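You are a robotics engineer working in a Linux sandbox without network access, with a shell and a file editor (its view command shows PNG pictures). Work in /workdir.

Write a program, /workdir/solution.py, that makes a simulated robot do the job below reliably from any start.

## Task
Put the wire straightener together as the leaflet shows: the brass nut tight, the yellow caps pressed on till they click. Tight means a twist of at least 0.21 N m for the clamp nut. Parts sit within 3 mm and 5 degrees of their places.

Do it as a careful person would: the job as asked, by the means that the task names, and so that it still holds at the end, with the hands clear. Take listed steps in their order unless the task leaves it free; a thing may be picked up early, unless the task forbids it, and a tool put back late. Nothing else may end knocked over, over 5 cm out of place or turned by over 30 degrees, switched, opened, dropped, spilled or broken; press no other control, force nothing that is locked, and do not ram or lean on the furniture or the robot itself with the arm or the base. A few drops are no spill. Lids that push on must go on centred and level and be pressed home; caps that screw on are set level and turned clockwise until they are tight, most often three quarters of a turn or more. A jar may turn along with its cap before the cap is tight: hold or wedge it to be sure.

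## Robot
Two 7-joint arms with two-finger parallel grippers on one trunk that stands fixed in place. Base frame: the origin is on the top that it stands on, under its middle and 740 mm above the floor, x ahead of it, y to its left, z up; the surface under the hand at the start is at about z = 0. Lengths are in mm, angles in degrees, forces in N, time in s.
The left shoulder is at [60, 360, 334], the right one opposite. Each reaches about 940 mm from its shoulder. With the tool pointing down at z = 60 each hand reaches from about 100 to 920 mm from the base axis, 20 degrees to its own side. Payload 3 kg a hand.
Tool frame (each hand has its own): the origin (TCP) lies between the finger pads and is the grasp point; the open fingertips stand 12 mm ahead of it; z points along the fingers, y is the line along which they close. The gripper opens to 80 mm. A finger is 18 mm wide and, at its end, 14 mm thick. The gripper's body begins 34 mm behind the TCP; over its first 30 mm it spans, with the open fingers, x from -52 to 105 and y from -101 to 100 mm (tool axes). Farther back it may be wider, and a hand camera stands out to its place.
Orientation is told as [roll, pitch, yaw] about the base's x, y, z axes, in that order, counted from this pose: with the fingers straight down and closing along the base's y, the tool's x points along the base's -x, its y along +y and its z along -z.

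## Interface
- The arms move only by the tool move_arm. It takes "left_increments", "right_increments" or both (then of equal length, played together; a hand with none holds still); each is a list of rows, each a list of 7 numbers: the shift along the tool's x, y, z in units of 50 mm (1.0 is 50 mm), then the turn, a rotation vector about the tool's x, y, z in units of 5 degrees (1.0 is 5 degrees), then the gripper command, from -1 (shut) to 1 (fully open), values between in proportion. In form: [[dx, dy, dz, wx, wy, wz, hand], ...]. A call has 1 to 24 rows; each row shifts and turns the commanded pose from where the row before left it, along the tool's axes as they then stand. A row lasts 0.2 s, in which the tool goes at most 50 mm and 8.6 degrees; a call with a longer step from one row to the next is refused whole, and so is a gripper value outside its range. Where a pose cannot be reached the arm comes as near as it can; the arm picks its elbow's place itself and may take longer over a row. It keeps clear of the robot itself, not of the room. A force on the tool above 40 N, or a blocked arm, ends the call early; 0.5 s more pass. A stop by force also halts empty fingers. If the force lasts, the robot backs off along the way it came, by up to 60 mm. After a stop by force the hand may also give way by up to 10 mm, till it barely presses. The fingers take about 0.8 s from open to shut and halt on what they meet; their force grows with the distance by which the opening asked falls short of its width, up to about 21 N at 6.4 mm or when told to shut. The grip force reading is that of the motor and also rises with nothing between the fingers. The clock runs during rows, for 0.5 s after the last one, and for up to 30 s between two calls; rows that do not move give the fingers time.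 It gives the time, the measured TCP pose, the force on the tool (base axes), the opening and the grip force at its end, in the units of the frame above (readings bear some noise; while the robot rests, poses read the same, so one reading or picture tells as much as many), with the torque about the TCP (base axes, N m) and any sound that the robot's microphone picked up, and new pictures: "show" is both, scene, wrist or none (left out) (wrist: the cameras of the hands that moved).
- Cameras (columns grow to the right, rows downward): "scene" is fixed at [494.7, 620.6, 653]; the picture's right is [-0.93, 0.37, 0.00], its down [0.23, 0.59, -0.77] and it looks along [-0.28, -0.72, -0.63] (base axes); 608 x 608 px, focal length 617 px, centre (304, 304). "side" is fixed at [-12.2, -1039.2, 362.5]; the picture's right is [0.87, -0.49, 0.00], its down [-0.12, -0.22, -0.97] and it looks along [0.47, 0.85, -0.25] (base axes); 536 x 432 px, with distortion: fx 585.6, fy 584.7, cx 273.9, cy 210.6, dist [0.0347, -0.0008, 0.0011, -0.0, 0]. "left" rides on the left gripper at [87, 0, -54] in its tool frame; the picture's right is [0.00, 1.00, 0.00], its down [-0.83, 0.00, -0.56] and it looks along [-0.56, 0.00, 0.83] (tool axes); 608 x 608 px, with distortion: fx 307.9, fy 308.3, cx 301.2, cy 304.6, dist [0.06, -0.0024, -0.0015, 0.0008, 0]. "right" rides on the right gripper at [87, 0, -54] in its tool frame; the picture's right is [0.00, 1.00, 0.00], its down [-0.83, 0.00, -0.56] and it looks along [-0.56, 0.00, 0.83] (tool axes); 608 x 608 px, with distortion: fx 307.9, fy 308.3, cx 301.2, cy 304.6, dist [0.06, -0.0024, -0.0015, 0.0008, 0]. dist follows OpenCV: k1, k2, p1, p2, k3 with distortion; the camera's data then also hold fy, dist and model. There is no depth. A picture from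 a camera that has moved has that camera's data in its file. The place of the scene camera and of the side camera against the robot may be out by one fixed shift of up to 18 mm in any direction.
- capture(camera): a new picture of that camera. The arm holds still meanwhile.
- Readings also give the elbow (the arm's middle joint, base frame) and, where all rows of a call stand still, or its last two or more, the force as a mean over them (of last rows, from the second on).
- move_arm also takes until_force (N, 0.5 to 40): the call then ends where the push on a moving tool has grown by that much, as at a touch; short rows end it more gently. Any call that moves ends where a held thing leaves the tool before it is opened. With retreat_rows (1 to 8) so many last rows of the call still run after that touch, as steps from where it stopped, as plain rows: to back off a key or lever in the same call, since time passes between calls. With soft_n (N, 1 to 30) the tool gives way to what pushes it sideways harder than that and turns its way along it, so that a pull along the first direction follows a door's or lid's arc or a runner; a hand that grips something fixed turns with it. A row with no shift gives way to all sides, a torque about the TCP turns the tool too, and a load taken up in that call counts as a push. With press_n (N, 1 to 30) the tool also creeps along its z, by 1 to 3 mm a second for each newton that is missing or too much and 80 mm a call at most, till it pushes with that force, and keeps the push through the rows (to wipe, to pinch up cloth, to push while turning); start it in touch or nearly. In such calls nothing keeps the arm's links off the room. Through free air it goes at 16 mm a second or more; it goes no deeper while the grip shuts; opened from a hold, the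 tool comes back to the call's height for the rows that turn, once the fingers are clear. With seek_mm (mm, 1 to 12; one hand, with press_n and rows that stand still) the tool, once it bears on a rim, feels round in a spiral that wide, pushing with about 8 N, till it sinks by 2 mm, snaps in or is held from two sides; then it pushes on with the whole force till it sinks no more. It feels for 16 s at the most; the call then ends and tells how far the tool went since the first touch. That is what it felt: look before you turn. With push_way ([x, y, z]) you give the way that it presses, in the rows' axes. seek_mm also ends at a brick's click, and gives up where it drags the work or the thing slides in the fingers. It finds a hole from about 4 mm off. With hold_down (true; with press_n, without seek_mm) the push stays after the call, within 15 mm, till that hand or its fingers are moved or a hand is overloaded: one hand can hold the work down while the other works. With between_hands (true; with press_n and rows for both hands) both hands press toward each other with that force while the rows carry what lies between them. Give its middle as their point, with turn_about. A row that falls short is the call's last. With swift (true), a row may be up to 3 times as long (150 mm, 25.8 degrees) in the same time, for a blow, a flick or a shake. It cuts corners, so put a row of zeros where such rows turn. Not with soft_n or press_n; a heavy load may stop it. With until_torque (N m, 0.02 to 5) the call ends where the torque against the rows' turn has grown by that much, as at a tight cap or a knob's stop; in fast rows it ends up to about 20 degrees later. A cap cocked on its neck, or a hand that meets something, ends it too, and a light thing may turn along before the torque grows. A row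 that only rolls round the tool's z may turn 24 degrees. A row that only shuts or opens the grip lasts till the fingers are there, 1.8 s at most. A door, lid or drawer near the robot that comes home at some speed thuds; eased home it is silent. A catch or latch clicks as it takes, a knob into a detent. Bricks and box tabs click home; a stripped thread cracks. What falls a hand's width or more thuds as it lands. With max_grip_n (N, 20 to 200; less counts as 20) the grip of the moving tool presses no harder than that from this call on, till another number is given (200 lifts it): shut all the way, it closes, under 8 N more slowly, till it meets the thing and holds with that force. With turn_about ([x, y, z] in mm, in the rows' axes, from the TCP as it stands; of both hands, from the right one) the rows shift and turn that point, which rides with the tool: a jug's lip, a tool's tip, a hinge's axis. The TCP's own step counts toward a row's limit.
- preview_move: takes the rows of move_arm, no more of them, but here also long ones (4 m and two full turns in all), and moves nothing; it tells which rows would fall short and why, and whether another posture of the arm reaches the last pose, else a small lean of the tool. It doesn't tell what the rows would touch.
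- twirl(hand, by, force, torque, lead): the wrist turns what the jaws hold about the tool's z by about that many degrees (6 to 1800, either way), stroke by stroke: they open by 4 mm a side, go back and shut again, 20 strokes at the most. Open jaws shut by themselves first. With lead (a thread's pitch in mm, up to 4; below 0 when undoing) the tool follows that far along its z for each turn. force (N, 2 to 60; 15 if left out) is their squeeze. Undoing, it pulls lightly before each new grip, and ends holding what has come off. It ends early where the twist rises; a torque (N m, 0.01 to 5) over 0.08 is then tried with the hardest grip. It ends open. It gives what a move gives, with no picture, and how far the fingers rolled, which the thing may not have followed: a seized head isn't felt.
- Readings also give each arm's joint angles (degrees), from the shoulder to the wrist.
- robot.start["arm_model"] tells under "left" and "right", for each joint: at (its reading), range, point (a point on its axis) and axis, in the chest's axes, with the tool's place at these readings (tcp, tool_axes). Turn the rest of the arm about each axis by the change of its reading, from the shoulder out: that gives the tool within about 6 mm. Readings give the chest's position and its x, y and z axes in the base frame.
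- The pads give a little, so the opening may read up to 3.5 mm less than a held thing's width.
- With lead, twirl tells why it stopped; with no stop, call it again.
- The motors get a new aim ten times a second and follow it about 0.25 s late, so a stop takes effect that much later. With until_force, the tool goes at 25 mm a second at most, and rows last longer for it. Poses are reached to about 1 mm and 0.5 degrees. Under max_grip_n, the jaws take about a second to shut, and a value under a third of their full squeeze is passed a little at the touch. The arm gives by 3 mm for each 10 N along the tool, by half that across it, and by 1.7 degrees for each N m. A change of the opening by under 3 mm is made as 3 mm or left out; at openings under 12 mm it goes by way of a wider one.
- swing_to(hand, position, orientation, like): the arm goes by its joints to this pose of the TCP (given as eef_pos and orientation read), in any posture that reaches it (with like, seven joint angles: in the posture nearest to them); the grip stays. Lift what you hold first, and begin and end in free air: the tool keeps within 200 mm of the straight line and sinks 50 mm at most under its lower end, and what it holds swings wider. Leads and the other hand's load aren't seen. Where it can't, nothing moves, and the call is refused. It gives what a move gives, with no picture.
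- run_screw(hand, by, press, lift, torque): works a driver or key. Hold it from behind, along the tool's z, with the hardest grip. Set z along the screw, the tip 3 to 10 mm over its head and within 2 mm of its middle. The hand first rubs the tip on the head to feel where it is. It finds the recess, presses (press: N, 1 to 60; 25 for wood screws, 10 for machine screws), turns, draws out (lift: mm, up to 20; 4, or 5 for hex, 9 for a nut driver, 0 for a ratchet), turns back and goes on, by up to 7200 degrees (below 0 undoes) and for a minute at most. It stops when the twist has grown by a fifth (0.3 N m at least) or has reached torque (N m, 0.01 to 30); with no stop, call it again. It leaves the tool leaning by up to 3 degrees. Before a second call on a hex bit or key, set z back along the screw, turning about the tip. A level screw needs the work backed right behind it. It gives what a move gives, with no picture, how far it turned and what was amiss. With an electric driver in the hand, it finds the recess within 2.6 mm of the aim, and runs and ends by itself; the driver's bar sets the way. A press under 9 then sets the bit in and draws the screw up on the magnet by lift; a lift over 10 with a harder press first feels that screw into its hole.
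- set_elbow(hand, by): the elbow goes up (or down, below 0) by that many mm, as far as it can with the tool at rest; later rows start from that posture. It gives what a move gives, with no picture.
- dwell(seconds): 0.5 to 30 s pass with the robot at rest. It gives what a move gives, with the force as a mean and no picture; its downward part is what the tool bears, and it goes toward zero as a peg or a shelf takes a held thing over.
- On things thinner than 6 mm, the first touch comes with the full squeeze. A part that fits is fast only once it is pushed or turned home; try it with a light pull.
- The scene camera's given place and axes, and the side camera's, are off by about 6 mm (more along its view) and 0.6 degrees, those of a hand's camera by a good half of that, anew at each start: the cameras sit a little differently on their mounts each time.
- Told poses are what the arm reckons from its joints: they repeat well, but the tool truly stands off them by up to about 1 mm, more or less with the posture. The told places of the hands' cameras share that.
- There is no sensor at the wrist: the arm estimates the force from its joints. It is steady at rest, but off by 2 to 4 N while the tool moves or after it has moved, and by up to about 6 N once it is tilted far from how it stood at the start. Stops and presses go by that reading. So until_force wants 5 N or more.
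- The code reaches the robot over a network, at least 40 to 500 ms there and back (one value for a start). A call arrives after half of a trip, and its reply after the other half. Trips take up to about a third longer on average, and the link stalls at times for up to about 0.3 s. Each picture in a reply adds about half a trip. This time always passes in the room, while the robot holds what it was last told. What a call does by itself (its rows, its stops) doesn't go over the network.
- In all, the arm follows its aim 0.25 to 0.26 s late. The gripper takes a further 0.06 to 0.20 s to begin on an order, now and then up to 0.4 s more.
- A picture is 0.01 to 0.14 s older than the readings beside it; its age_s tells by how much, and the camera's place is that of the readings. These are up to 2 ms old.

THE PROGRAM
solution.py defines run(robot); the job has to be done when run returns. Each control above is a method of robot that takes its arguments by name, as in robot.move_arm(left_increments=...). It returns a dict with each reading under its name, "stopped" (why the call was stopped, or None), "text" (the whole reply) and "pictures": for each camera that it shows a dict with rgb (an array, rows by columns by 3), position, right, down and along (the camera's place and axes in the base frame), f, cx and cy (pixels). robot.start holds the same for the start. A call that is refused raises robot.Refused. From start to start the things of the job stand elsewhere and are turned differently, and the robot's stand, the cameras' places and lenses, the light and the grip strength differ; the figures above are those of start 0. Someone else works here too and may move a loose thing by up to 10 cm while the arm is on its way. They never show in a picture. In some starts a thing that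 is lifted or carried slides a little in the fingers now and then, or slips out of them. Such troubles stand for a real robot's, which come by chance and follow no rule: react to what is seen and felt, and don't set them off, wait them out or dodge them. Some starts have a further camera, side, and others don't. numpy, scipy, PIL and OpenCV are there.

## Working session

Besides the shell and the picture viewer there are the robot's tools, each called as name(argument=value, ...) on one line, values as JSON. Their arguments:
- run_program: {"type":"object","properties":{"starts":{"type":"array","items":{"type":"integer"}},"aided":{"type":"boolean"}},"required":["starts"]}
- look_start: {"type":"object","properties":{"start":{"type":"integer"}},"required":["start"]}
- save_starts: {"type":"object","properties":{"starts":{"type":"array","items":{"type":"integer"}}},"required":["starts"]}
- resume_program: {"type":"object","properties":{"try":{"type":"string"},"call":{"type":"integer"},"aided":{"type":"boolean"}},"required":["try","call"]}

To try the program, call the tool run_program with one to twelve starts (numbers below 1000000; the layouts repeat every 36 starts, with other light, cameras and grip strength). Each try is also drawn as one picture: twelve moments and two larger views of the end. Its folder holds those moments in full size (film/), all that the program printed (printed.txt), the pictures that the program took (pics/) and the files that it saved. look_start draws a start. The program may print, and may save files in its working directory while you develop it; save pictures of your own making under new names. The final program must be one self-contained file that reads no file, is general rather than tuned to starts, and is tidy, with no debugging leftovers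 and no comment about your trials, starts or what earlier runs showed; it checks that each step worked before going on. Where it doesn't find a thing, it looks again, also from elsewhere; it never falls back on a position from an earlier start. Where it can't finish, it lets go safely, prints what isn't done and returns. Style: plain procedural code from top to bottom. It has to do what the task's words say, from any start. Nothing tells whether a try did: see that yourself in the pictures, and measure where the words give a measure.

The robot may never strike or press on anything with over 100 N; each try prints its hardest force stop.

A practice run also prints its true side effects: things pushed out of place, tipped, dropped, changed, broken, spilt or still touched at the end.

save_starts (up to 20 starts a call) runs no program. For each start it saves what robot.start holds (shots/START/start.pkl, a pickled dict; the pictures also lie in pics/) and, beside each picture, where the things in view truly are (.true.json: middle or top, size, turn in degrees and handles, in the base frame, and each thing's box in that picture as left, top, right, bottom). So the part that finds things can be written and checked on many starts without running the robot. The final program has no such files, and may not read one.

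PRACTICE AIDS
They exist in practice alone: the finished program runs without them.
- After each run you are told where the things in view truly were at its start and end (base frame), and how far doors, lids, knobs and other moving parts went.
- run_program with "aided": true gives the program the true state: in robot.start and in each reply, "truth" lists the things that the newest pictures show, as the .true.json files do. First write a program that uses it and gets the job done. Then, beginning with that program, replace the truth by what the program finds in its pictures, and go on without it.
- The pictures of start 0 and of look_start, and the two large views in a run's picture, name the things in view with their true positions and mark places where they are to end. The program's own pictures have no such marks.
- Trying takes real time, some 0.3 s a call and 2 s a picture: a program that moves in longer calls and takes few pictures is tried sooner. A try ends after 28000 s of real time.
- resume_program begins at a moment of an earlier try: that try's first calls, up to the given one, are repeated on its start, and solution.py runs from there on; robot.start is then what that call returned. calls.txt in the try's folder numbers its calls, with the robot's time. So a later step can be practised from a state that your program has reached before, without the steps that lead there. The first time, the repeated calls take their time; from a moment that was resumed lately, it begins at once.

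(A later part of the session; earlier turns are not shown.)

run_program(starts=[80,81,82,83,84,86,88,90,92,93])

```text
start 80: the program ran to its end; ended at 569 s after 369 calls; force stops 0; side effects: none; picture: runs/063_start80/film.png
truly, at the start (base frame, mm): roller slide middle [313.0, -319.0, 19.0], turned -132.0 degrees; grooved roller middle [466.0, -72.0, 8.0], turned 64.0 degrees; grooved roller middle [266.0, 444.0, 8.0], turned 166.0 degrees; grooved roller middle [360.0, 290.0, 8.0], turned 103.0 degrees; grooved roller middle [199.0, -24.0, 8.0], turned 156.0 degrees; grooved roller middle [250.0, 144.0, 8.0], turned 4.0 degrees; wire guide middle [392.0, 172.0, 17.0], turned 54.0 degrees; wire guide middle [254.0, 212.0, 17.0], turned -15.0 degrees; clamp nut middle [435.0, -383.0, 18.0], turned 106.0 degrees; stud cap middle [122.0, -6.0, 8.0], turned -178.0 degrees; stud cap middle [493.0, -480.0, 8.0], turned -169.0 degrees; stud cap middle [337.0, -433.0, 8.0], turned -176.0 degrees; stud cap middle [407.0, -270.0, 8.0], turned 162.0 degrees; stud cap middle [233.0, -114.0, 8.0], turned -51.0 degrees; leaflet middle [644.0, -10.0, 133.0], turned -89.0 degrees
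truly, at the end (base frame, mm): roller slide middle [344.0, -50.0, 35.0], turned -90.0 degrees; grooved roller middle [291.0, -114.0, 36.0], turned -10.0 degrees; grooved roller middle [327.0, -18.0, 36.0], turned 116.0 degrees; grooved roller middle [291.0, 14.0, 36.0], turned 164.0 degrees; grooved roller middle [327.0, -82.0, 36.0], turned 158.0 degrees; grooved roller middle [291.0, -50.0, 36.0], turned -71.0 degrees; wire guide middle [392.0, 172.0, 17.0], turned 54.0 degrees; wire guide middle [254.0, 212.0, 17.0], turned -15.0 degrees; clamp nut middle [360.0, -50.0, 50.0], turned -168.0 degrees; stud cap middle [122.0, -6.0, 8.0], turned -178.0 degrees; stud cap middle [493.0, -480.0, 8.0], turned -169.0 degrees; stud cap middle [337.0, -433.0, 8.0], turned -176.0 degrees; stud cap middle [407.0, -270.0, 8.0], turned 162.0 degrees; stud cap middle [233.0, -114.0, 8.0], turned -51.0 degrees
 369   569 The wire straightener is assembled. real 436 s, cpu 30 s

start 81: the program ran to its end; ended at 714 s after 503 calls; force stops 0; side effects: none; picture: runs/063_start81/film.png
truly, at the start (base frame, mm): roller slide middle [292.0, -359.0, 19.0], turned -109.0 degrees; grooved roller middle [186.0, 61.0, 8.0], turned -82.0 degrees; grooved roller middle [293.0, 220.0, 8.0], turned -156.0 degrees; grooved roller middle [377.0, 373.0, 8.0], turned -174.0 degrees; grooved roller middle [210.0, 368.0, 8.0], turned -167.0 degrees; grooved roller middle [416.0, 53.0, 8.0], turned 83.0 degrees; wire guide middle [479.0, 262.0, 17.0], turned -2.0 degrees; wire guide middle [132.0, 195.0, 17.0], turned -56.0 degrees; clamp nut middle [335.0, -112.0, 18.0], turned 104.0 degrees; stud cap middle [227.0, -127.0, 8.0], turned 111.0 degrees; stud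 cap middle [462.0, -391.0, 8.0], turned 54.0 degrees; stud cap middle [482.0, 84.0, 8.0], turned -21.0 degrees; stud cap middle [403.0, -64.0, 8.0], turned 142.0 degrees; stud cap middle [285.0, -178.0, 8.0], turned 149.0 degrees; leaflet middle [622.0, 104.0, 133.0], turned -87.0 degrees
truly, at the end (base frame, mm): roller slide middle [344.0, 50.0, 35.0], turned -90.0 degrees; grooved roller middle [291.0, 50.0, 36.0], turned -142.0 degrees; grooved roller middle [61.0, 32.0, 20.0], turned -180.0 degrees; grooved roller middle [291.0, 114.0, 36.0], turned 71.0 degrees; grooved roller middle [327.0, 18.0, 36.0], turned 14.0 degrees; grooved roller middle [291.0, -14.0, 36.0], turned -21.0 degrees; wire guide middle [479.0, 262.0, 17.0], turned -2.0 degrees; wire guide middle [132.0, 195.0, 17.0], turned -56.0 degrees; clamp nut middle [360.0, 50.0, 50.0], turned 87.0 degrees; stud cap middle [227.0, -127.0, 8.0], turned 111.0 degrees; stud cap middle [462.0, -391.0, 8.0], turned 54.0 degrees; stud cap middle [482.0, 84.0, 8.0], turned -21.0 degrees; stud cap middle [403.0, -64.0, 8.0], turned 142.0 degrees; stud cap middle [285.0, -178.0, 8.0], turned 149.0 degrees
 502   714 Not done: the roller could not be fitted. Still to fit: roller. real 556 s, cpu 49 s

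start 82: the program ran to its end; ended at 1918 s after 1169 calls; force stops 2, the hardest at 40 N; side effects: none; picture: runs/063_start82/film.png
truly, at the start (base frame, mm): roller slide middle [606.0, -350.0, 19.0], turned 78.0 degrees; grooved roller middle [419.0, 288.0, 8.0], turned -28.0 degrees; grooved roller middle [247.0, 238.0, 8.0], turned 59.0 degrees; grooved roller middle [232.0, 307.0, 8.0], turned -87.0 degrees; grooved roller middle [200.0, -69.0, 8.0], turned -100.0 degrees; grooved roller middle [246.0, 140.0, 8.0], turned -153.0 degrees; wire guide middle [452.0, 20.0, 17.0], turned -166.0 degrees; wire guide middle [334.0, 291.0, 17.0], turned -112.0 degrees; clamp nut middle [360.0, -395.0, 18.0], turned 95.0 degrees; stud cap middle [350.0, -225.0, 8.0], turned 64.0 degrees; stud cap middle [422.0, -147.0, 8.0], turned 102.0 degrees; stud cap middle [585.0, -443.0, 8.0], turned -49.0 degrees; stud cap middle [226.0, -497.0, 8.0], turned 139.0 degrees; stud cap middle [445.0, -249.0, 8.0], turned 91.0 degrees; leaflet middle [614.0, -18.0, 133.0], turned -95.0 degrees; leaflet middle [921.0, -50.0, 133.0], turned 90.0 degrees
truly, at the end (base frame, mm): roller slide middle [328.0, -66.0, 44.0], turned -90.0 degrees; grooved roller middle [193.0, 11.0, 20.0], turned 120.0 degrees; grooved roller middle [291.0, 14.0, 36.0], turned 80.0 degrees; grooved roller middle [198.0, -80.0, 8.0], turned -137.0 degrees; grooved roller middle [291.0, -114.0, 36.0], turned -132.0 degrees; grooved roller middle [291.0, -50.0, 36.0], turned 99.0 degrees; wire guide middle [452.0, 20.0, 17.0], turned -166.0 degrees; wire guide middle [334.0, 291.0, 17.0], turned -112.0 degrees; clamp nut middle [317.0, -139.0, 34.0], turned -9.0 degrees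; stud cap middle [350.0, -225.0, 8.0], turned 64.0 degrees; stud cap middle [422.0, -147.0, 8.0], turned 102.0 degrees; stud cap middle [585.0, -443.0, 8.0], turned -49.0 degrees; stud cap middle [226.0, -497.0, 8.0], turned 139.0 degrees; stud cap middle [445.0, -249.0, 8.0], turned 91.0 degrees
1164  1918 Not done: the roller could not be fitted. Still to fit: roller, roller. real 2083 s, cpu 89 s

start 83: the program ran to its end; ended at 590 s after 409 calls; force stops 0; side effects: none; picture: runs/063_start83/film.png
truly, at the start (base frame, mm): roller slide middle [137.0, -173.0, 19.0], turned 114.0 degrees; grooved roller middle [457.0, 606.0, 8.0], turned -49.0 degrees; grooved roller middle [194.0, 143.0, 8.0], turned 83.0 degrees; grooved roller middle [256.0, 519.0, 8.0], turned -74.0 degrees; grooved roller middle [464.0, 442.0, 8.0], turned -9.0 degrees; grooved roller middle [180.0, 304.0, 8.0], turned 153.0 degrees; wire guide middle [143.0, 227.0, 17.0], turned 41.0 degrees; wire guide middle [347.0, 373.0, 17.0], turned 113.0 degrees; clamp nut middle [434.0, 193.0, 18.0], turned -158.0 degrees; stud cap middle [384.0, -170.0, 8.0], turned 93.0 degrees; stud cap middle [435.0, -218.0, 8.0], turned 55.0 degrees; stud cap middle [557.0, -159.0, 8.0], turned -26.0 degrees; stud cap middle [186.0, 86.0, 8.0], turned -14.0 degrees; stud cap middle [398.0, -27.0, 8.0], turned -56.0 degrees; leaflet middle [625.0, 92.0, 133.0], turned -92.0 degrees
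truly, at the end (base frame, mm): roller slide middle [344.0, 150.0, 35.0], turned -90.0 degrees; grooved roller middle [291.0, 150.0, 36.0], turned 48.0 degrees; grooved roller middle [291.0, 86.0, 36.0], turned 22.0 degrees; grooved roller middle [327.0, 118.0, 36.0], turned -120.0 degrees; grooved roller middle [291.0, 214.0, 36.0], turned -85.0 degrees; grooved roller middle [328.0, 182.0, 36.0], turned -143.0 degrees; wire guide middle [319.0, -61.0, 17.0], turned 125.0 degrees; wire guide middle [347.0, 373.0, 17.0], turned 113.0 degrees; clamp nut middle [360.0, 150.0, 50.0], turned -103.0 degrees; stud cap middle [384.0, -170.0, 8.0], turned 93.0 degrees; stud cap middle [435.0, -218.0, 8.0], turned 55.0 degrees; stud cap middle [557.0, -159.0, 8.0], turned -26.0 degrees; stud cap middle [186.0, 86.0, 8.0], turned -14.0 degrees; stud cap middle [398.0, -27.0, 8.0], turned -56.0 degrees
 409   590 The wire straightener is assembled. real 497 s, cpu 35 s

start 84: the program ran to its end; ended at 710 s after 471 calls; force stops 0; side effects: none; picture: runs/063_start84/film.png
truly, at the start (base frame, mm): roller slide middle [181.0, -208.0, 19.0], turned -9.0 degrees; grooved roller middle [345.0, 325.0, 8.0], turned 126.0 degrees; grooved roller middle [253.0, 299.0, 8.0], turned -96.0 degrees; grooved roller middle [82.0, 225.0, 8.0], turned 27.0 degrees; grooved roller middle [166.0, 257.0, 8.0], turned 102.0 degrees; grooved roller middle [263.0, 450.0, 8.0], turned -65.0 degrees; wire guide middle [165.0, 28.0, 17.0], turned -53.0 degrees; wire guide middle [360.0, 404.0, 17.0], turned 128.0 degrees; clamp nut middle [450.0, -108.0, 18.0], turned 118.0 degrees; stud cap middle [353.0, -62.0, 8.0], turned -27.0 degrees; stud cap middle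 [374.0, -281.0, 8.0], turned -38.0 degrees; stud cap middle [101.0, -45.0, 8.0], turned 113.0 degrees; stud cap middle [184.0, -32.0, 8.0], turned -108.0 degrees; stud cap middle [429.0, 117.0, 8.0], turned 40.0 degrees; leaflet middle [579.0, 197.0, 133.0], turned -94.0 degrees
truly, at the end (base frame, mm): roller slide middle [294.0, 100.0, 35.0], turned -90.0 degrees; grooved roller middle [241.0, 36.0, 36.0], turned 126.0 degrees; grooved roller middle [241.0, 100.0, 36.0], turned -152.0 degrees; grooved roller middle [277.0, 132.0, 36.0], turned 55.0 degrees; grooved roller middle [277.0, 68.0, 36.0], turned 178.0 degrees; grooved roller middle [241.0, 164.0, 36.0], turned 175.0 degrees; wire guide middle [165.0, 28.0, 17.0], turned -53.0 degrees; wire guide middle [360.0, 404.0, 17.0], turned 128.0 degrees; clamp nut middle [310.0, 100.0, 50.0], turned -168.0 degrees; stud cap middle [353.0, -62.0, 8.0], turned -27.0 degrees; stud cap middle [374.0, -281.0, 8.0], turned -38.0 degrees; stud cap middle [101.0, -45.0, 8.0], turned 113.0 degrees; stud cap middle [184.0, -32.0, 8.0], turned -108.0 degrees; stud cap middle [319.0, -121.0, 8.0], turned -96.0 degrees
 471   710 The wire straightener is assembled. real 562 s, cpu 42 s

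start 86: the program ran to its end; ended at 757 s after 544 calls; force stops 0; side effects: none; picture: runs/063_start86/film.png
truly, at the start (base frame, mm): roller slide middle [399.0, -255.0, 19.0], turned -93.0 degrees; grooved roller middle [450.0, 67.0, 8.0], turned -179.0 degrees; grooved roller middle [232.0, 279.0, 8.0], turned 22.0 degrees; grooved roller middle [303.0, 404.0, 8.0], turned 96.0 degrees; grooved roller middle [439.0, 208.0, 8.0], turned -179.0 degrees; grooved roller middle [591.0, 283.0, 8.0], turned 70.0 degrees; wire guide middle [217.0, 145.0, 17.0], turned -40.0 degrees; wire guide middle [296.0, 292.0, 17.0], turned -72.0 degrees; clamp nut middle [434.0, -127.0, 18.0], turned -44.0 degrees; stud cap middle [175.0, -191.0, 8.0], turned -65.0 degrees; stud cap middle [207.0, 61.0, 8.0], turned 169.0 degrees; stud cap middle [489.0, -385.0, 8.0], turned -92.0 degrees; stud cap middle [235.0, -97.0, 8.0], turned -110.0 degrees; stud cap middle [383.0, -379.0, 8.0], turned 69.0 degrees; leaflet middle [640.0, 3.0, 133.0], turned -88.0 degrees
truly, at the end (base frame, mm): 
 544   757 The wire straightener is assembled. real 612 s, cpu 45 s

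start 88: the program ran to its end; ended at 893 s after 572 calls; force stops 0; side effects: none; picture: runs/063_start88/film.png
truly, at the start (base frame, mm): roller slide middle [293.0, -520.0, 19.0], turned 82.0 degrees; grooved roller middle [474.0, -29.0, 8.0], turned 10.0 degrees; grooved roller middle [212.0, 47.0, 8.0], turned 78.0 degrees; grooved roller middle [388.0, 412.0, 8.0], turned 1.0 degrees; grooved roller middle [268.0, 333.0, 8.0], turned -114.0 degrees; grooved roller middle [206.0, 129.0, 8.0], turned 166.0 degrees; wire guide middle [533.0, 324.0, 17.0], turned 50.0 degrees; wire guide middle [379.0, 109.0, 17.0], turned -93.0 degrees; clamp nut middle [469.0, -495.0, 18.0], turned -114.0 degrees; stud cap middle [448.0, 39.0, 8.0], turned 121.0 degrees; stud cap middle [216.0, -139.0, 8.0], turned 24.0 degrees; stud cap middle [425.0, -205.0, 8.0], turned 99.0 degrees; stud cap middle [417.0, -325.0, 8.0], turned 86.0 degrees; stud cap middle [196.0, -336.0, 8.0], turned -19.0 degrees; leaflet middle [618.0, -33.0, 133.0], turned -90.0 degrees
truly, at the end (base frame, mm): roller slide middle [344.0, -50.0, 35.0], turned -90.0 degrees; grooved roller middle [291.0, -114.0, 36.0], turned -94.0 degrees; grooved roller middle [291.0, -50.0, 36.0], turned 108.0 degrees; grooved roller middle [327.0, -82.0, 36.0], turned -8.0 degrees; grooved roller middle [326.0, -18.0, 36.0], turned -30.0 degrees; grooved roller middle [291.0, 14.0, 36.0], turned 29.0 degrees; wire guide middle [533.0, 324.0, 17.0], turned 50.0 degrees; wire guide middle [379.0, 109.0, 17.0], turned -93.0 degrees; clamp nut middle [360.0, -50.0, 50.0], turned -15.0 degrees; stud cap middle [448.0, 39.0, 8.0], turned 121.0 degrees; stud cap middle [216.0, -139.0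, 8.0], turned 24.0 degrees; stud cap middle [425.0, -205.0, 8.0], turned 99.0 degrees; stud cap middle [417.0, -325.0, 8.0], turned 86.0 degrees; stud cap middle [196.0, -336.0, 8.0], turned -19.0 degrees
 572   893 The wire straightener is assembled. real 697 s, cpu 47 s

start 90: the program ran to its end; ended at 767 s after 516 calls; force stops 0; side effects: none; picture: runs/063_start90/film.png
truly, at the start (base frame, mm): roller slide middle [327.0, -509.0, 19.0], turned 19.0 degrees; grooved roller middle [559.0, 170.0, 8.0], turned -105.0 degrees; grooved roller middle [129.0, 216.0, 8.0], turned -177.0 degrees; grooved roller middle [192.0, 143.0, 8.0], turned -125.0 degrees; grooved roller middle [236.0, 248.0, 8.0], turned 42.0 degrees; grooved roller middle [423.0, -174.0, 8.0], turned -130.0 degrees; wire guide middle [417.0, 152.0, 17.0], turned 67.0 degrees; wire guide middle [519.0, 258.0, 17.0], turned -179.0 degrees; clamp nut middle [323.0, -292.0, 18.0], turned 40.0 degrees; stud cap middle [214.0, -266.0, 8.0], turned -50.0 degrees; stud cap middle [455.0, -14.0, 8.0], turned 61.0 degrees; stud cap middle [235.0, -374.0, 8.0], turned -85.0 degrees; stud cap middle [450.0, -254.0, 8.0], turned 145.0 degrees; stud cap middle [242.0, -199.0, 8.0], turned 119.0 degrees; leaflet middle [617.0, -130.0, 133.0], turned -92.0 degrees; leaflet middle [921.0, -100.0, 133.0], turned 90.0 degrees
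truly, at the end (base frame, mm): roller slide middle [344.0, -100.0, 35.0], turned -90.0 degrees; grooved roller middle [291.0, -164.0, 36.0], turned 170.0 degrees; grooved roller middle [327.0, -67.0, 36.0], turned 45.0 degrees; grooved roller middle [291.0, -36.0, 36.0], turned -80.0 degrees; grooved roller middle [327.0, -132.0, 36.0], turned -48.0 degrees; grooved roller middle [291.0, -100.0, 36.0], turned -24.0 degrees; wire guide middle [417.0, 152.0, 17.0], turned 67.0 degrees; wire guide middle [519.0, 258.0, 17.0], turned -179.0 degrees; clamp nut middle [360.0, -100.0, 50.0], turned 11.0 degrees; stud cap middle [214.0, -266.0, 8.0], turned -50.0 degrees; stud cap middle [455.0, -14.0, 8.0], turned 61.0 degrees; stud cap middle [235.0, -374.0, 8.0], turned -85.0 degrees; stud cap middle [450.0, -254.0, 8.0], turned 145.0 degrees; stud cap middle [242.0, -199.0, 8.0], turned 119.0 degrees
 516   767 The wire straightener is assembled. real 604 s, cpu 44 s

start 92: the program ran to its end; ended at 522 s after 361 calls; force stops 0; side effects: none; picture: runs/063_start92/film.png
truly, at the start (base frame, mm): roller slide middle [116.0, -169.0, 19.0], turned 177.0 degrees; grooved roller middle [212.0, 109.0, 8.0], turned -90.0 degrees; grooved roller middle [210.0, 245.0, 8.0], turned -65.0 degrees; grooved roller middle [344.0, 310.0, 8.0], turned 155.0 degrees; grooved roller middle [440.0, 368.0, 8.0], turned -90.0 degrees; grooved roller middle [439.0, 95.0, 8.0], turned 109.0 degrees; wire guide middle [359.0, 167.0, 17.0], turned -153.0 degrees; wire guide middle [477.0, 309.0, 17.0], turned 66.0 degrees; clamp nut middle [422.0, -334.0, 18.0], turned -31.0 degrees; stud cap middle [206.0, -86.0, 8.0], turned -148.0 degrees; stud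 cap middle [413.0, -392.0, 8.0], turned -81.0 degrees; stud cap middle [304.0, -441.0, 8.0], turned 24.0 degrees; stud cap middle [364.0, -253.0, 8.0], turned -139.0 degrees; stud cap middle [398.0, -124.0, 8.0], turned 128.0 degrees; leaflet middle [631.0, -67.0, 133.0], turned -91.0 degrees
truly, at the end (base frame, mm): roller slide middle [344.0, -50.0, 35.0], turned -90.0 degrees; grooved roller middle [327.0, -82.0, 36.0], turned 165.0 degrees; grooved roller middle [326.0, -18.0, 36.0], turned -47.0 degrees; grooved roller middle [291.0, 14.0, 36.0], turned -144.0 degrees; grooved roller middle [291.0, -50.0, 36.0], turned -132.0 degrees; grooved roller middle [291.0, -114.0, 36.0], turned 18.0 degrees; wire guide middle [354.0, 182.0, 17.0], turned -172.0 degrees; wire guide middle [477.0, 309.0, 17.0], turned 66.0 degrees; clamp nut middle [360.0, -50.0, 50.0], turned -78.0 degrees; stud cap middle [-25.0, -62.0, 8.0], turned -57.0 degrees; stud cap middle [413.0, -392.0, 8.0], turned -81.0 degrees; stud cap middle [304.0, -441.0, 8.0], turned 24.0 degrees; stud cap middle [364.0, -253.0, 8.0], turned -139.0 degrees; stud cap middle [398.0, -124.0, 8.0], turned 128.0 degrees
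 361   522 The wire straightener is assembled. real 435 s, cpu 32 s

start 93: the program ran to its end; ended at 875 s after 555 calls; force stops 1, the hardest at 40 N; side effects: none; picture: runs/063_start93/film.png
truly, at the start (base frame, mm): roller slide middle [452.0, -309.0, 19.0], turned -172.0 degrees; grooved roller middle [459.0, 323.0, 8.0], turned -86.0 degrees; grooved roller middle [255.0, 402.0, 8.0], turned 68.0 degrees; grooved roller middle [462.0, 242.0, 8.0], turned -180.0 degrees; grooved roller middle [422.0, 78.0, 8.0], turned 85.0 degrees; grooved roller middle [264.0, 580.0, 8.0], turned -13.0 degrees; wire guide middle [197.0, 187.0, 17.0], turned 49.0 degrees; wire guide middle [410.0, 546.0, 17.0], turned 47.0 degrees; clamp nut middle [481.0, 29.0, 18.0], turned 16.0 degrees; stud cap middle [294.0, -144.0, 8.0], turned 69.0 degrees; stud cap middle [377.0, -187.0, 8.0], turned -14.0 degrees; stud cap middle [478.0, 111.0, 8.0], turned 56.0 degrees; stud cap middle [427.0, 185.0, 8.0], turned -58.0 degrees; stud cap middle [215.0, 133.0, 8.0], turned -31.0 degrees; leaflet middle [630.0, 85.0, 133.0], turned -87.0 degrees
truly, at the end (base frame, mm): roller slide middle [344.0, 150.0, 35.0], turned -90.0 degrees; grooved roller middle [291.0, 214.0, 36.0], turned -53.0 degrees; grooved roller middle [327.0, 183.0, 36.0], turned -172.0 degrees; grooved roller middle [291.0, 86.0, 36.0], turned -150.0 degrees; grooved roller middle [291.0, 150.0, 36.0], turned 109.0 degrees; grooved roller middle [327.0, 118.0, 36.0], turned -141.0 degrees; wire guide middle [168.0, 212.0, 14.0], turned 47.0 degrees; wire guide middle [410.0, 546.0, 17.0], turned 47.0 degrees; clamp nut middle [360.0, 150.0, 50.0], turned 76.0 degrees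; stud cap middle [294.0, -144.0, 8.0], turned 69.0 degrees; stud cap middle [377.0, -187.0, 8.0], turned -14.0 degrees; stud cap middle [478.0, 111.0, 8.0], turned 56.0 degrees; stud cap middle [427.0, 185.0, 8.0], turned -58.0 degrees; stud cap middle [214.0, 90.0, 8.0], turned 32.0 degrees
 547   875 The wire straightener is assembled. real 679 s, cpu 48 s
```

```bash
cd /workdir && ls && ls dev src && wc -l src/*.py
```

```text
__pycache__
dev
pics
runs
shots
solution.py
src
start0
dev:
a.png
b.png
build.py
c.png
calls.py
cam0.py
capstat.py
cover.py
e1.py
e2.py
e3.py
e4.py
ed.py
fix.py
geo.pkl
geo.py
geo2.py
geo3.py
geo4.py
inhand.py
kin0.py
lay.pkl
lay.py
lib0.py
mk94.py
off.py
ov.py
ov0.png
ov1.png
ov2.png
pics94.py
plan_all.py
prog.py
regress.py
rep.py
rests.py
resume.py
solution_056.py
solution_058.py
src_029
src_033
src_034
src_035
src_046
src_056
src_058
stops.py
strays.pkl
t1.py
t10.py
t2.py
t20.py
t21.py
t22.py
t23.py
t24.py
t25.py
t26.py
t27.py
t28.py
t29.py
t3.py
t30.py
t31.py
t32.py
t33.py
t34.py
t36.py
t4.py
t40.py
t41.py
t42.py
t43.py
t44.py
t5.py
t50.py
t51.py
t52.py
t53.py
t54.py
t55.py
t56.py
t57.py
t6.py
t7.py
t8.py
t9.py
tw.py
txt.py
v.py
verdict.py
wrap.py
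x1.py
x2.py
x3.py
x4.py
x5.py
x6.py
x7.py
x8.py
x9.py

src:
10_head.py
20_arm.py
30_see.py
40_find.py
50_survey.py
60_plan.py
70_handle.py
90_run.py
  162 src/10_head.py
  359 src/20_arm.py
  235 src/30_see.py
  309 src/40_find.py
   92 src/50_survey.py
  204 src/60_plan.py
  314 src/70_handle.py
  172 src/90_run.py
 1847 total
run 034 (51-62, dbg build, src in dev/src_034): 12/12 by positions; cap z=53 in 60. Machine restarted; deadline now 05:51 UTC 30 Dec
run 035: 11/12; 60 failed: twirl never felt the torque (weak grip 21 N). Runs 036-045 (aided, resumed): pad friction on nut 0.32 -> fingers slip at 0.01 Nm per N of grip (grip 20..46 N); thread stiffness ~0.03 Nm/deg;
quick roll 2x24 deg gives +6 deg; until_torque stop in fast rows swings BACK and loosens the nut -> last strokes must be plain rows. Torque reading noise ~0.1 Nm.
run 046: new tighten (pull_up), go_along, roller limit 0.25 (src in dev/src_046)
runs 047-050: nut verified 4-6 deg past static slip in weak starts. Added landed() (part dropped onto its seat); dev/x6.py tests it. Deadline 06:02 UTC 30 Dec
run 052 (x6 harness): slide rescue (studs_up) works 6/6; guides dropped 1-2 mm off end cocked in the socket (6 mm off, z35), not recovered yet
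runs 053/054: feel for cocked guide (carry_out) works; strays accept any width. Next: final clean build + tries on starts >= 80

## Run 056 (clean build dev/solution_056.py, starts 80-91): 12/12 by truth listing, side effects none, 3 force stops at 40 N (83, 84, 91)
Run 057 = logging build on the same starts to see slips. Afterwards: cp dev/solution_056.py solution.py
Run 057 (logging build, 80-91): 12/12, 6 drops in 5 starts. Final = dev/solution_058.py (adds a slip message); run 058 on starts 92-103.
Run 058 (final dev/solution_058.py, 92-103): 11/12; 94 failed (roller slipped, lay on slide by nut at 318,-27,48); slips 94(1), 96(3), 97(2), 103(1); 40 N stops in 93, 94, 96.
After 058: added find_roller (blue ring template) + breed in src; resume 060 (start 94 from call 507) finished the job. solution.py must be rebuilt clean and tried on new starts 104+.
```

```bash
cd /workdir && ls runs | tail -40 && ls runs/063_start82 && tail -80 runs/063_start82/dbg.txt | cut -c1-220
```

```text
056_start89
056_start90
056_start91
057_start80
057_start81
057_start82
057_start83
057_start84
057_start85
057_start86
057_start87
057_start88
057_start89
057_start90
057_start91
058_start100
058_start101
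058_start102
058_start103
058_start92
058_start93
058_start94
058_start95
058_start96
058_start97
058_start98
058_start99
060_start94
061_start94
062_start94
063_start80
063_start81
063_start82
063_start83
063_start84
063_start86
063_start88
063_start90
063_start92
063_start93
calls.txt
dbg.txt
film
film.png
log.pkl
pics
printed.txt
solution.py
 978  1575   plan roller (0, 0) left 72 [200. -79.   0.] lean 0 w 40 64 z 14 
 981  1579     relocate roller (0, 0) 0.82 [0.2 0.3 0.1 0. ]
 983  1582     relocate roller (0, 0) 0.84 [-0.5  0.   0.2  0. ]
 985  1586     grip 39.3 35.5
 988  1589     in hand 0.92 [-0.   0.2  0.7 -0.  -0.   0. ] 39.3
 992  1594       ! stopped in row 6 (left hand): the force on the tool changed by as much as was asked; the commanded pose now li []
 993  1596     rest [ -1.3   0.5 -16. ] [1.2, 1.1, 7.2]
 994  1603       ! stopped in row 8 (left hand): it sank and bears again, or is held from two sides; the commanded pose is now th []
 994  1603     seek [-0.6  3.7 -9.8] [-2.1, -3.0, 2.1]
 996  1604     in hand 0.71 [  2.3  -0.1  -0.7   0.  -17.1   0. ] 39.3
1000  1609       ! stopped in row 5 (left hand): the force on the tool changed by as much as was asked; the commanded pose now li []
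1001  1611     rest [  4.2   0.4 -16.1] [-0.8, 0.9, 7.8]
1002  1616       ! stopped in row 8 (left hand): it sank and bears again, or is held from two sides; the commanded pose is now th []
1002  1616     seek [  4.8   2.6 -10.6] [-2.6, -3.9, 0.7]
1004  1618     in hand 0.56 [  0.9   0.   -0.5   0.  -12.2   0. ] 39.3
1008  1623       ! stopped in row 6 (left hand): the force on the tool changed by as much as was asked; the commanded pose now li []
1009  1624     rest [  7.4   1.  -14. ] [1.5, 0.8, 8.9]
1010  1635       ! stopped in row 8 (left hand): it sank and bears again, or is held from two sides; the commanded pose is now th []
1010  1635     seek [10.1  5.6 -9.8] [0.2, -3.6, 1.6]
1017  1644     in hand 0.56 [  0.6  -0.   -0.3  -0.  -10.2  -0. ] 39.3
1019  1650       ! stopped in row 6 (left hand): the force on the tool changed by as much as was asked; the commanded pose now li []
1019  1650     put 3.2 -3.3
1022  1653     looked round 0 {}
1030  1663     looked round 2 {}
1030  1663     found roller (0, 0) [200. -81.   0.] 0 0.9
1030  1663   plan roller (0, 0) left 82 [200. -81.   0.] lean 0 w 40 64 z 14 
1038  1674     relocate roller (0, 0) 1.0 [-0.2  0.3  0.2  0. ]
1040  1678     relocate roller (0, 0) 0.96 [ 0.2 -0.3  0.1  0. ]
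1042  1681     grip 39.3 35.1
1050  1692     in hand 0.96 [-0.   0.1 -0.3 -0.  -0.  -0. ] 39.3
1054  1697       ! stopped in row 6 (left hand): the force on the tool changed by as much as was asked; the commanded pose now li []
1055  1699     rest [ -0.9   0.5 -16.9] [-2.0, -2.5, 5.7]
1056  1716     seek [  0.2   2.1 -10.3] [-3.2, -0.3, 8.6]
1059  1718     in hand 0.66 [  1.5   0.   -0.5   0.  -16.4   0. ] 39.3
1063  1723       ! stopped in row 5 (left hand): the force on the tool changed by as much as was asked; the commanded pose now li []
1064  1724     rest [  4.8   0.8 -19.7] [-1.5, 1.9, 9.3]
1065  1736       ! stopped in row 8 (left hand): it sank and bears again, or is held from two sides; the commanded pose is now th []
1065  1736     seek [  6.1   5.  -11.7] [-1.8, -2.0, 2.5]
1067  1738     in hand 0.6 [ -1.2  -0.    4.   -0.  -20.8  -0. ] 39.1
1071  1743       ! stopped in row 6 (left hand): the force on the tool changed by as much as was asked; the commanded pose now li []
1072  1745     rest [  8.5   0.7 -14.2] [2.7, 1.7, 7.3]
1073  1750       ! stopped in row 8 (left hand): it sank and bears again, or is held from two sides; the commanded pose is now th []
1073  1750     seek [11.9  6.6 -8.4] [0.5, -2.3, 2.1]
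1079  1759    refused swing_to it found no way there; nothing moved
1081  1766     drifted [ 23.  36.  70. 133. -71.  78. -25.] [ 87.  18.   3. 135. -50.  51. -34.]
1081  1766    refused swing_to it found no way there; nothing moved
1083  1773     way barred False [ 87.  18.   3. 135. -50.  51. -34.]
1087  1779    refused swing_to it found no way there; nothing moved
1090  1786     in hand 0.75 [ 0.  -0.1  0.   0.   0.   0. ] 39.1
1092  1792       ! stopped in row 5 (left hand): the force on the tool changed by as much as was asked; the commanded pose now li []
1092  1792     put -0.0 -0.0
1095  1795     looked round 0 {}
1096  1796    refused swing_to it found no way there; nothing moved
1107  1813     looked round 2 {}
1107  1813     found roller (0, 0) [202. -80.   0.] 0 0.88
1107  1813   plan roller (0, 0) left 47 [202. -80.   0.] lean 0 w 40 64 z 14 
1111  1818     relocate roller (0, 0) 0.87 [-0.   0.4  0.1  0. ]
1113  1821     relocate roller (0, 0) 0.88 [-0.2 -0.4  0.2  0. ]
1115  1825     grip 39.3 35.0
1118  1828     in hand 0.96 [-0.   0.1  0.2 -0.  -0.  -0. ] 39.3
1122  1833       ! stopped in row 6 (left hand): the force on the tool changed by as much as was asked; the commanded pose now li []
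1123  1835     rest [ -1.1   0.6 -18.4] [0.9, 0.5, 8.1]
1124  1851     seek [  0.7   5.6 -12.2] [-3.7, -5.5, 8.6]
1127  1854     in hand 0.72 [  1.9   0.    2.1   0.  -17.9   0. ] 39.1
1131  1858       ! stopped in row 6 (left hand): the force on the tool changed by as much as was asked; the commanded pose now li []
1132  1860     rest [  4.2   0.2 -15.9] [0.9, 0.8, 6.6]
1133  1867       ! stopped in row 8 (left hand): it sank and bears again, or is held from two sides; the commanded pose is now th []
1133  1867     seek [  5.8   3.  -11.6] [-1.2, -1.5, 1.0]
1135  1869     in hand 0.59 [ 1.3 -0.  -0.5  0.  -7.2  0. ] 39.1
1139  1874       ! stopped in row 6 (left hand): the force on the tool changed by as much as was asked; the commanded pose now li []
1140  1876     rest [  6.3   0.2 -15.2] [-1.0, -0.5, 8.3]
1141  1885       ! stopped in row 8 (left hand): it sank and bears again, or is held from two sides; the commanded pose is now th []
1141  1885     seek [  9.7   5.4 -10.2] [-3.5, -2.9, 1.9]
1148  1894     in hand 0.6 [ 0.4  0.  -0.1 -0.  -5.5  0. ] 39.1
1150  1900       ! stopped in row 5 (left hand): the force on the tool changed by as much as was asked; the commanded pose now li []
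1150  1900     put 2.7 -2.0
1153  1903     looked round 0 {}
1161  1912     looked round 2 {}
1161  1912     found roller (0, 0) [199. -80.   0.] 0 0.89
1164  1918 Not done: the roller could not be fitted. Still to fit: roller, roller.
```

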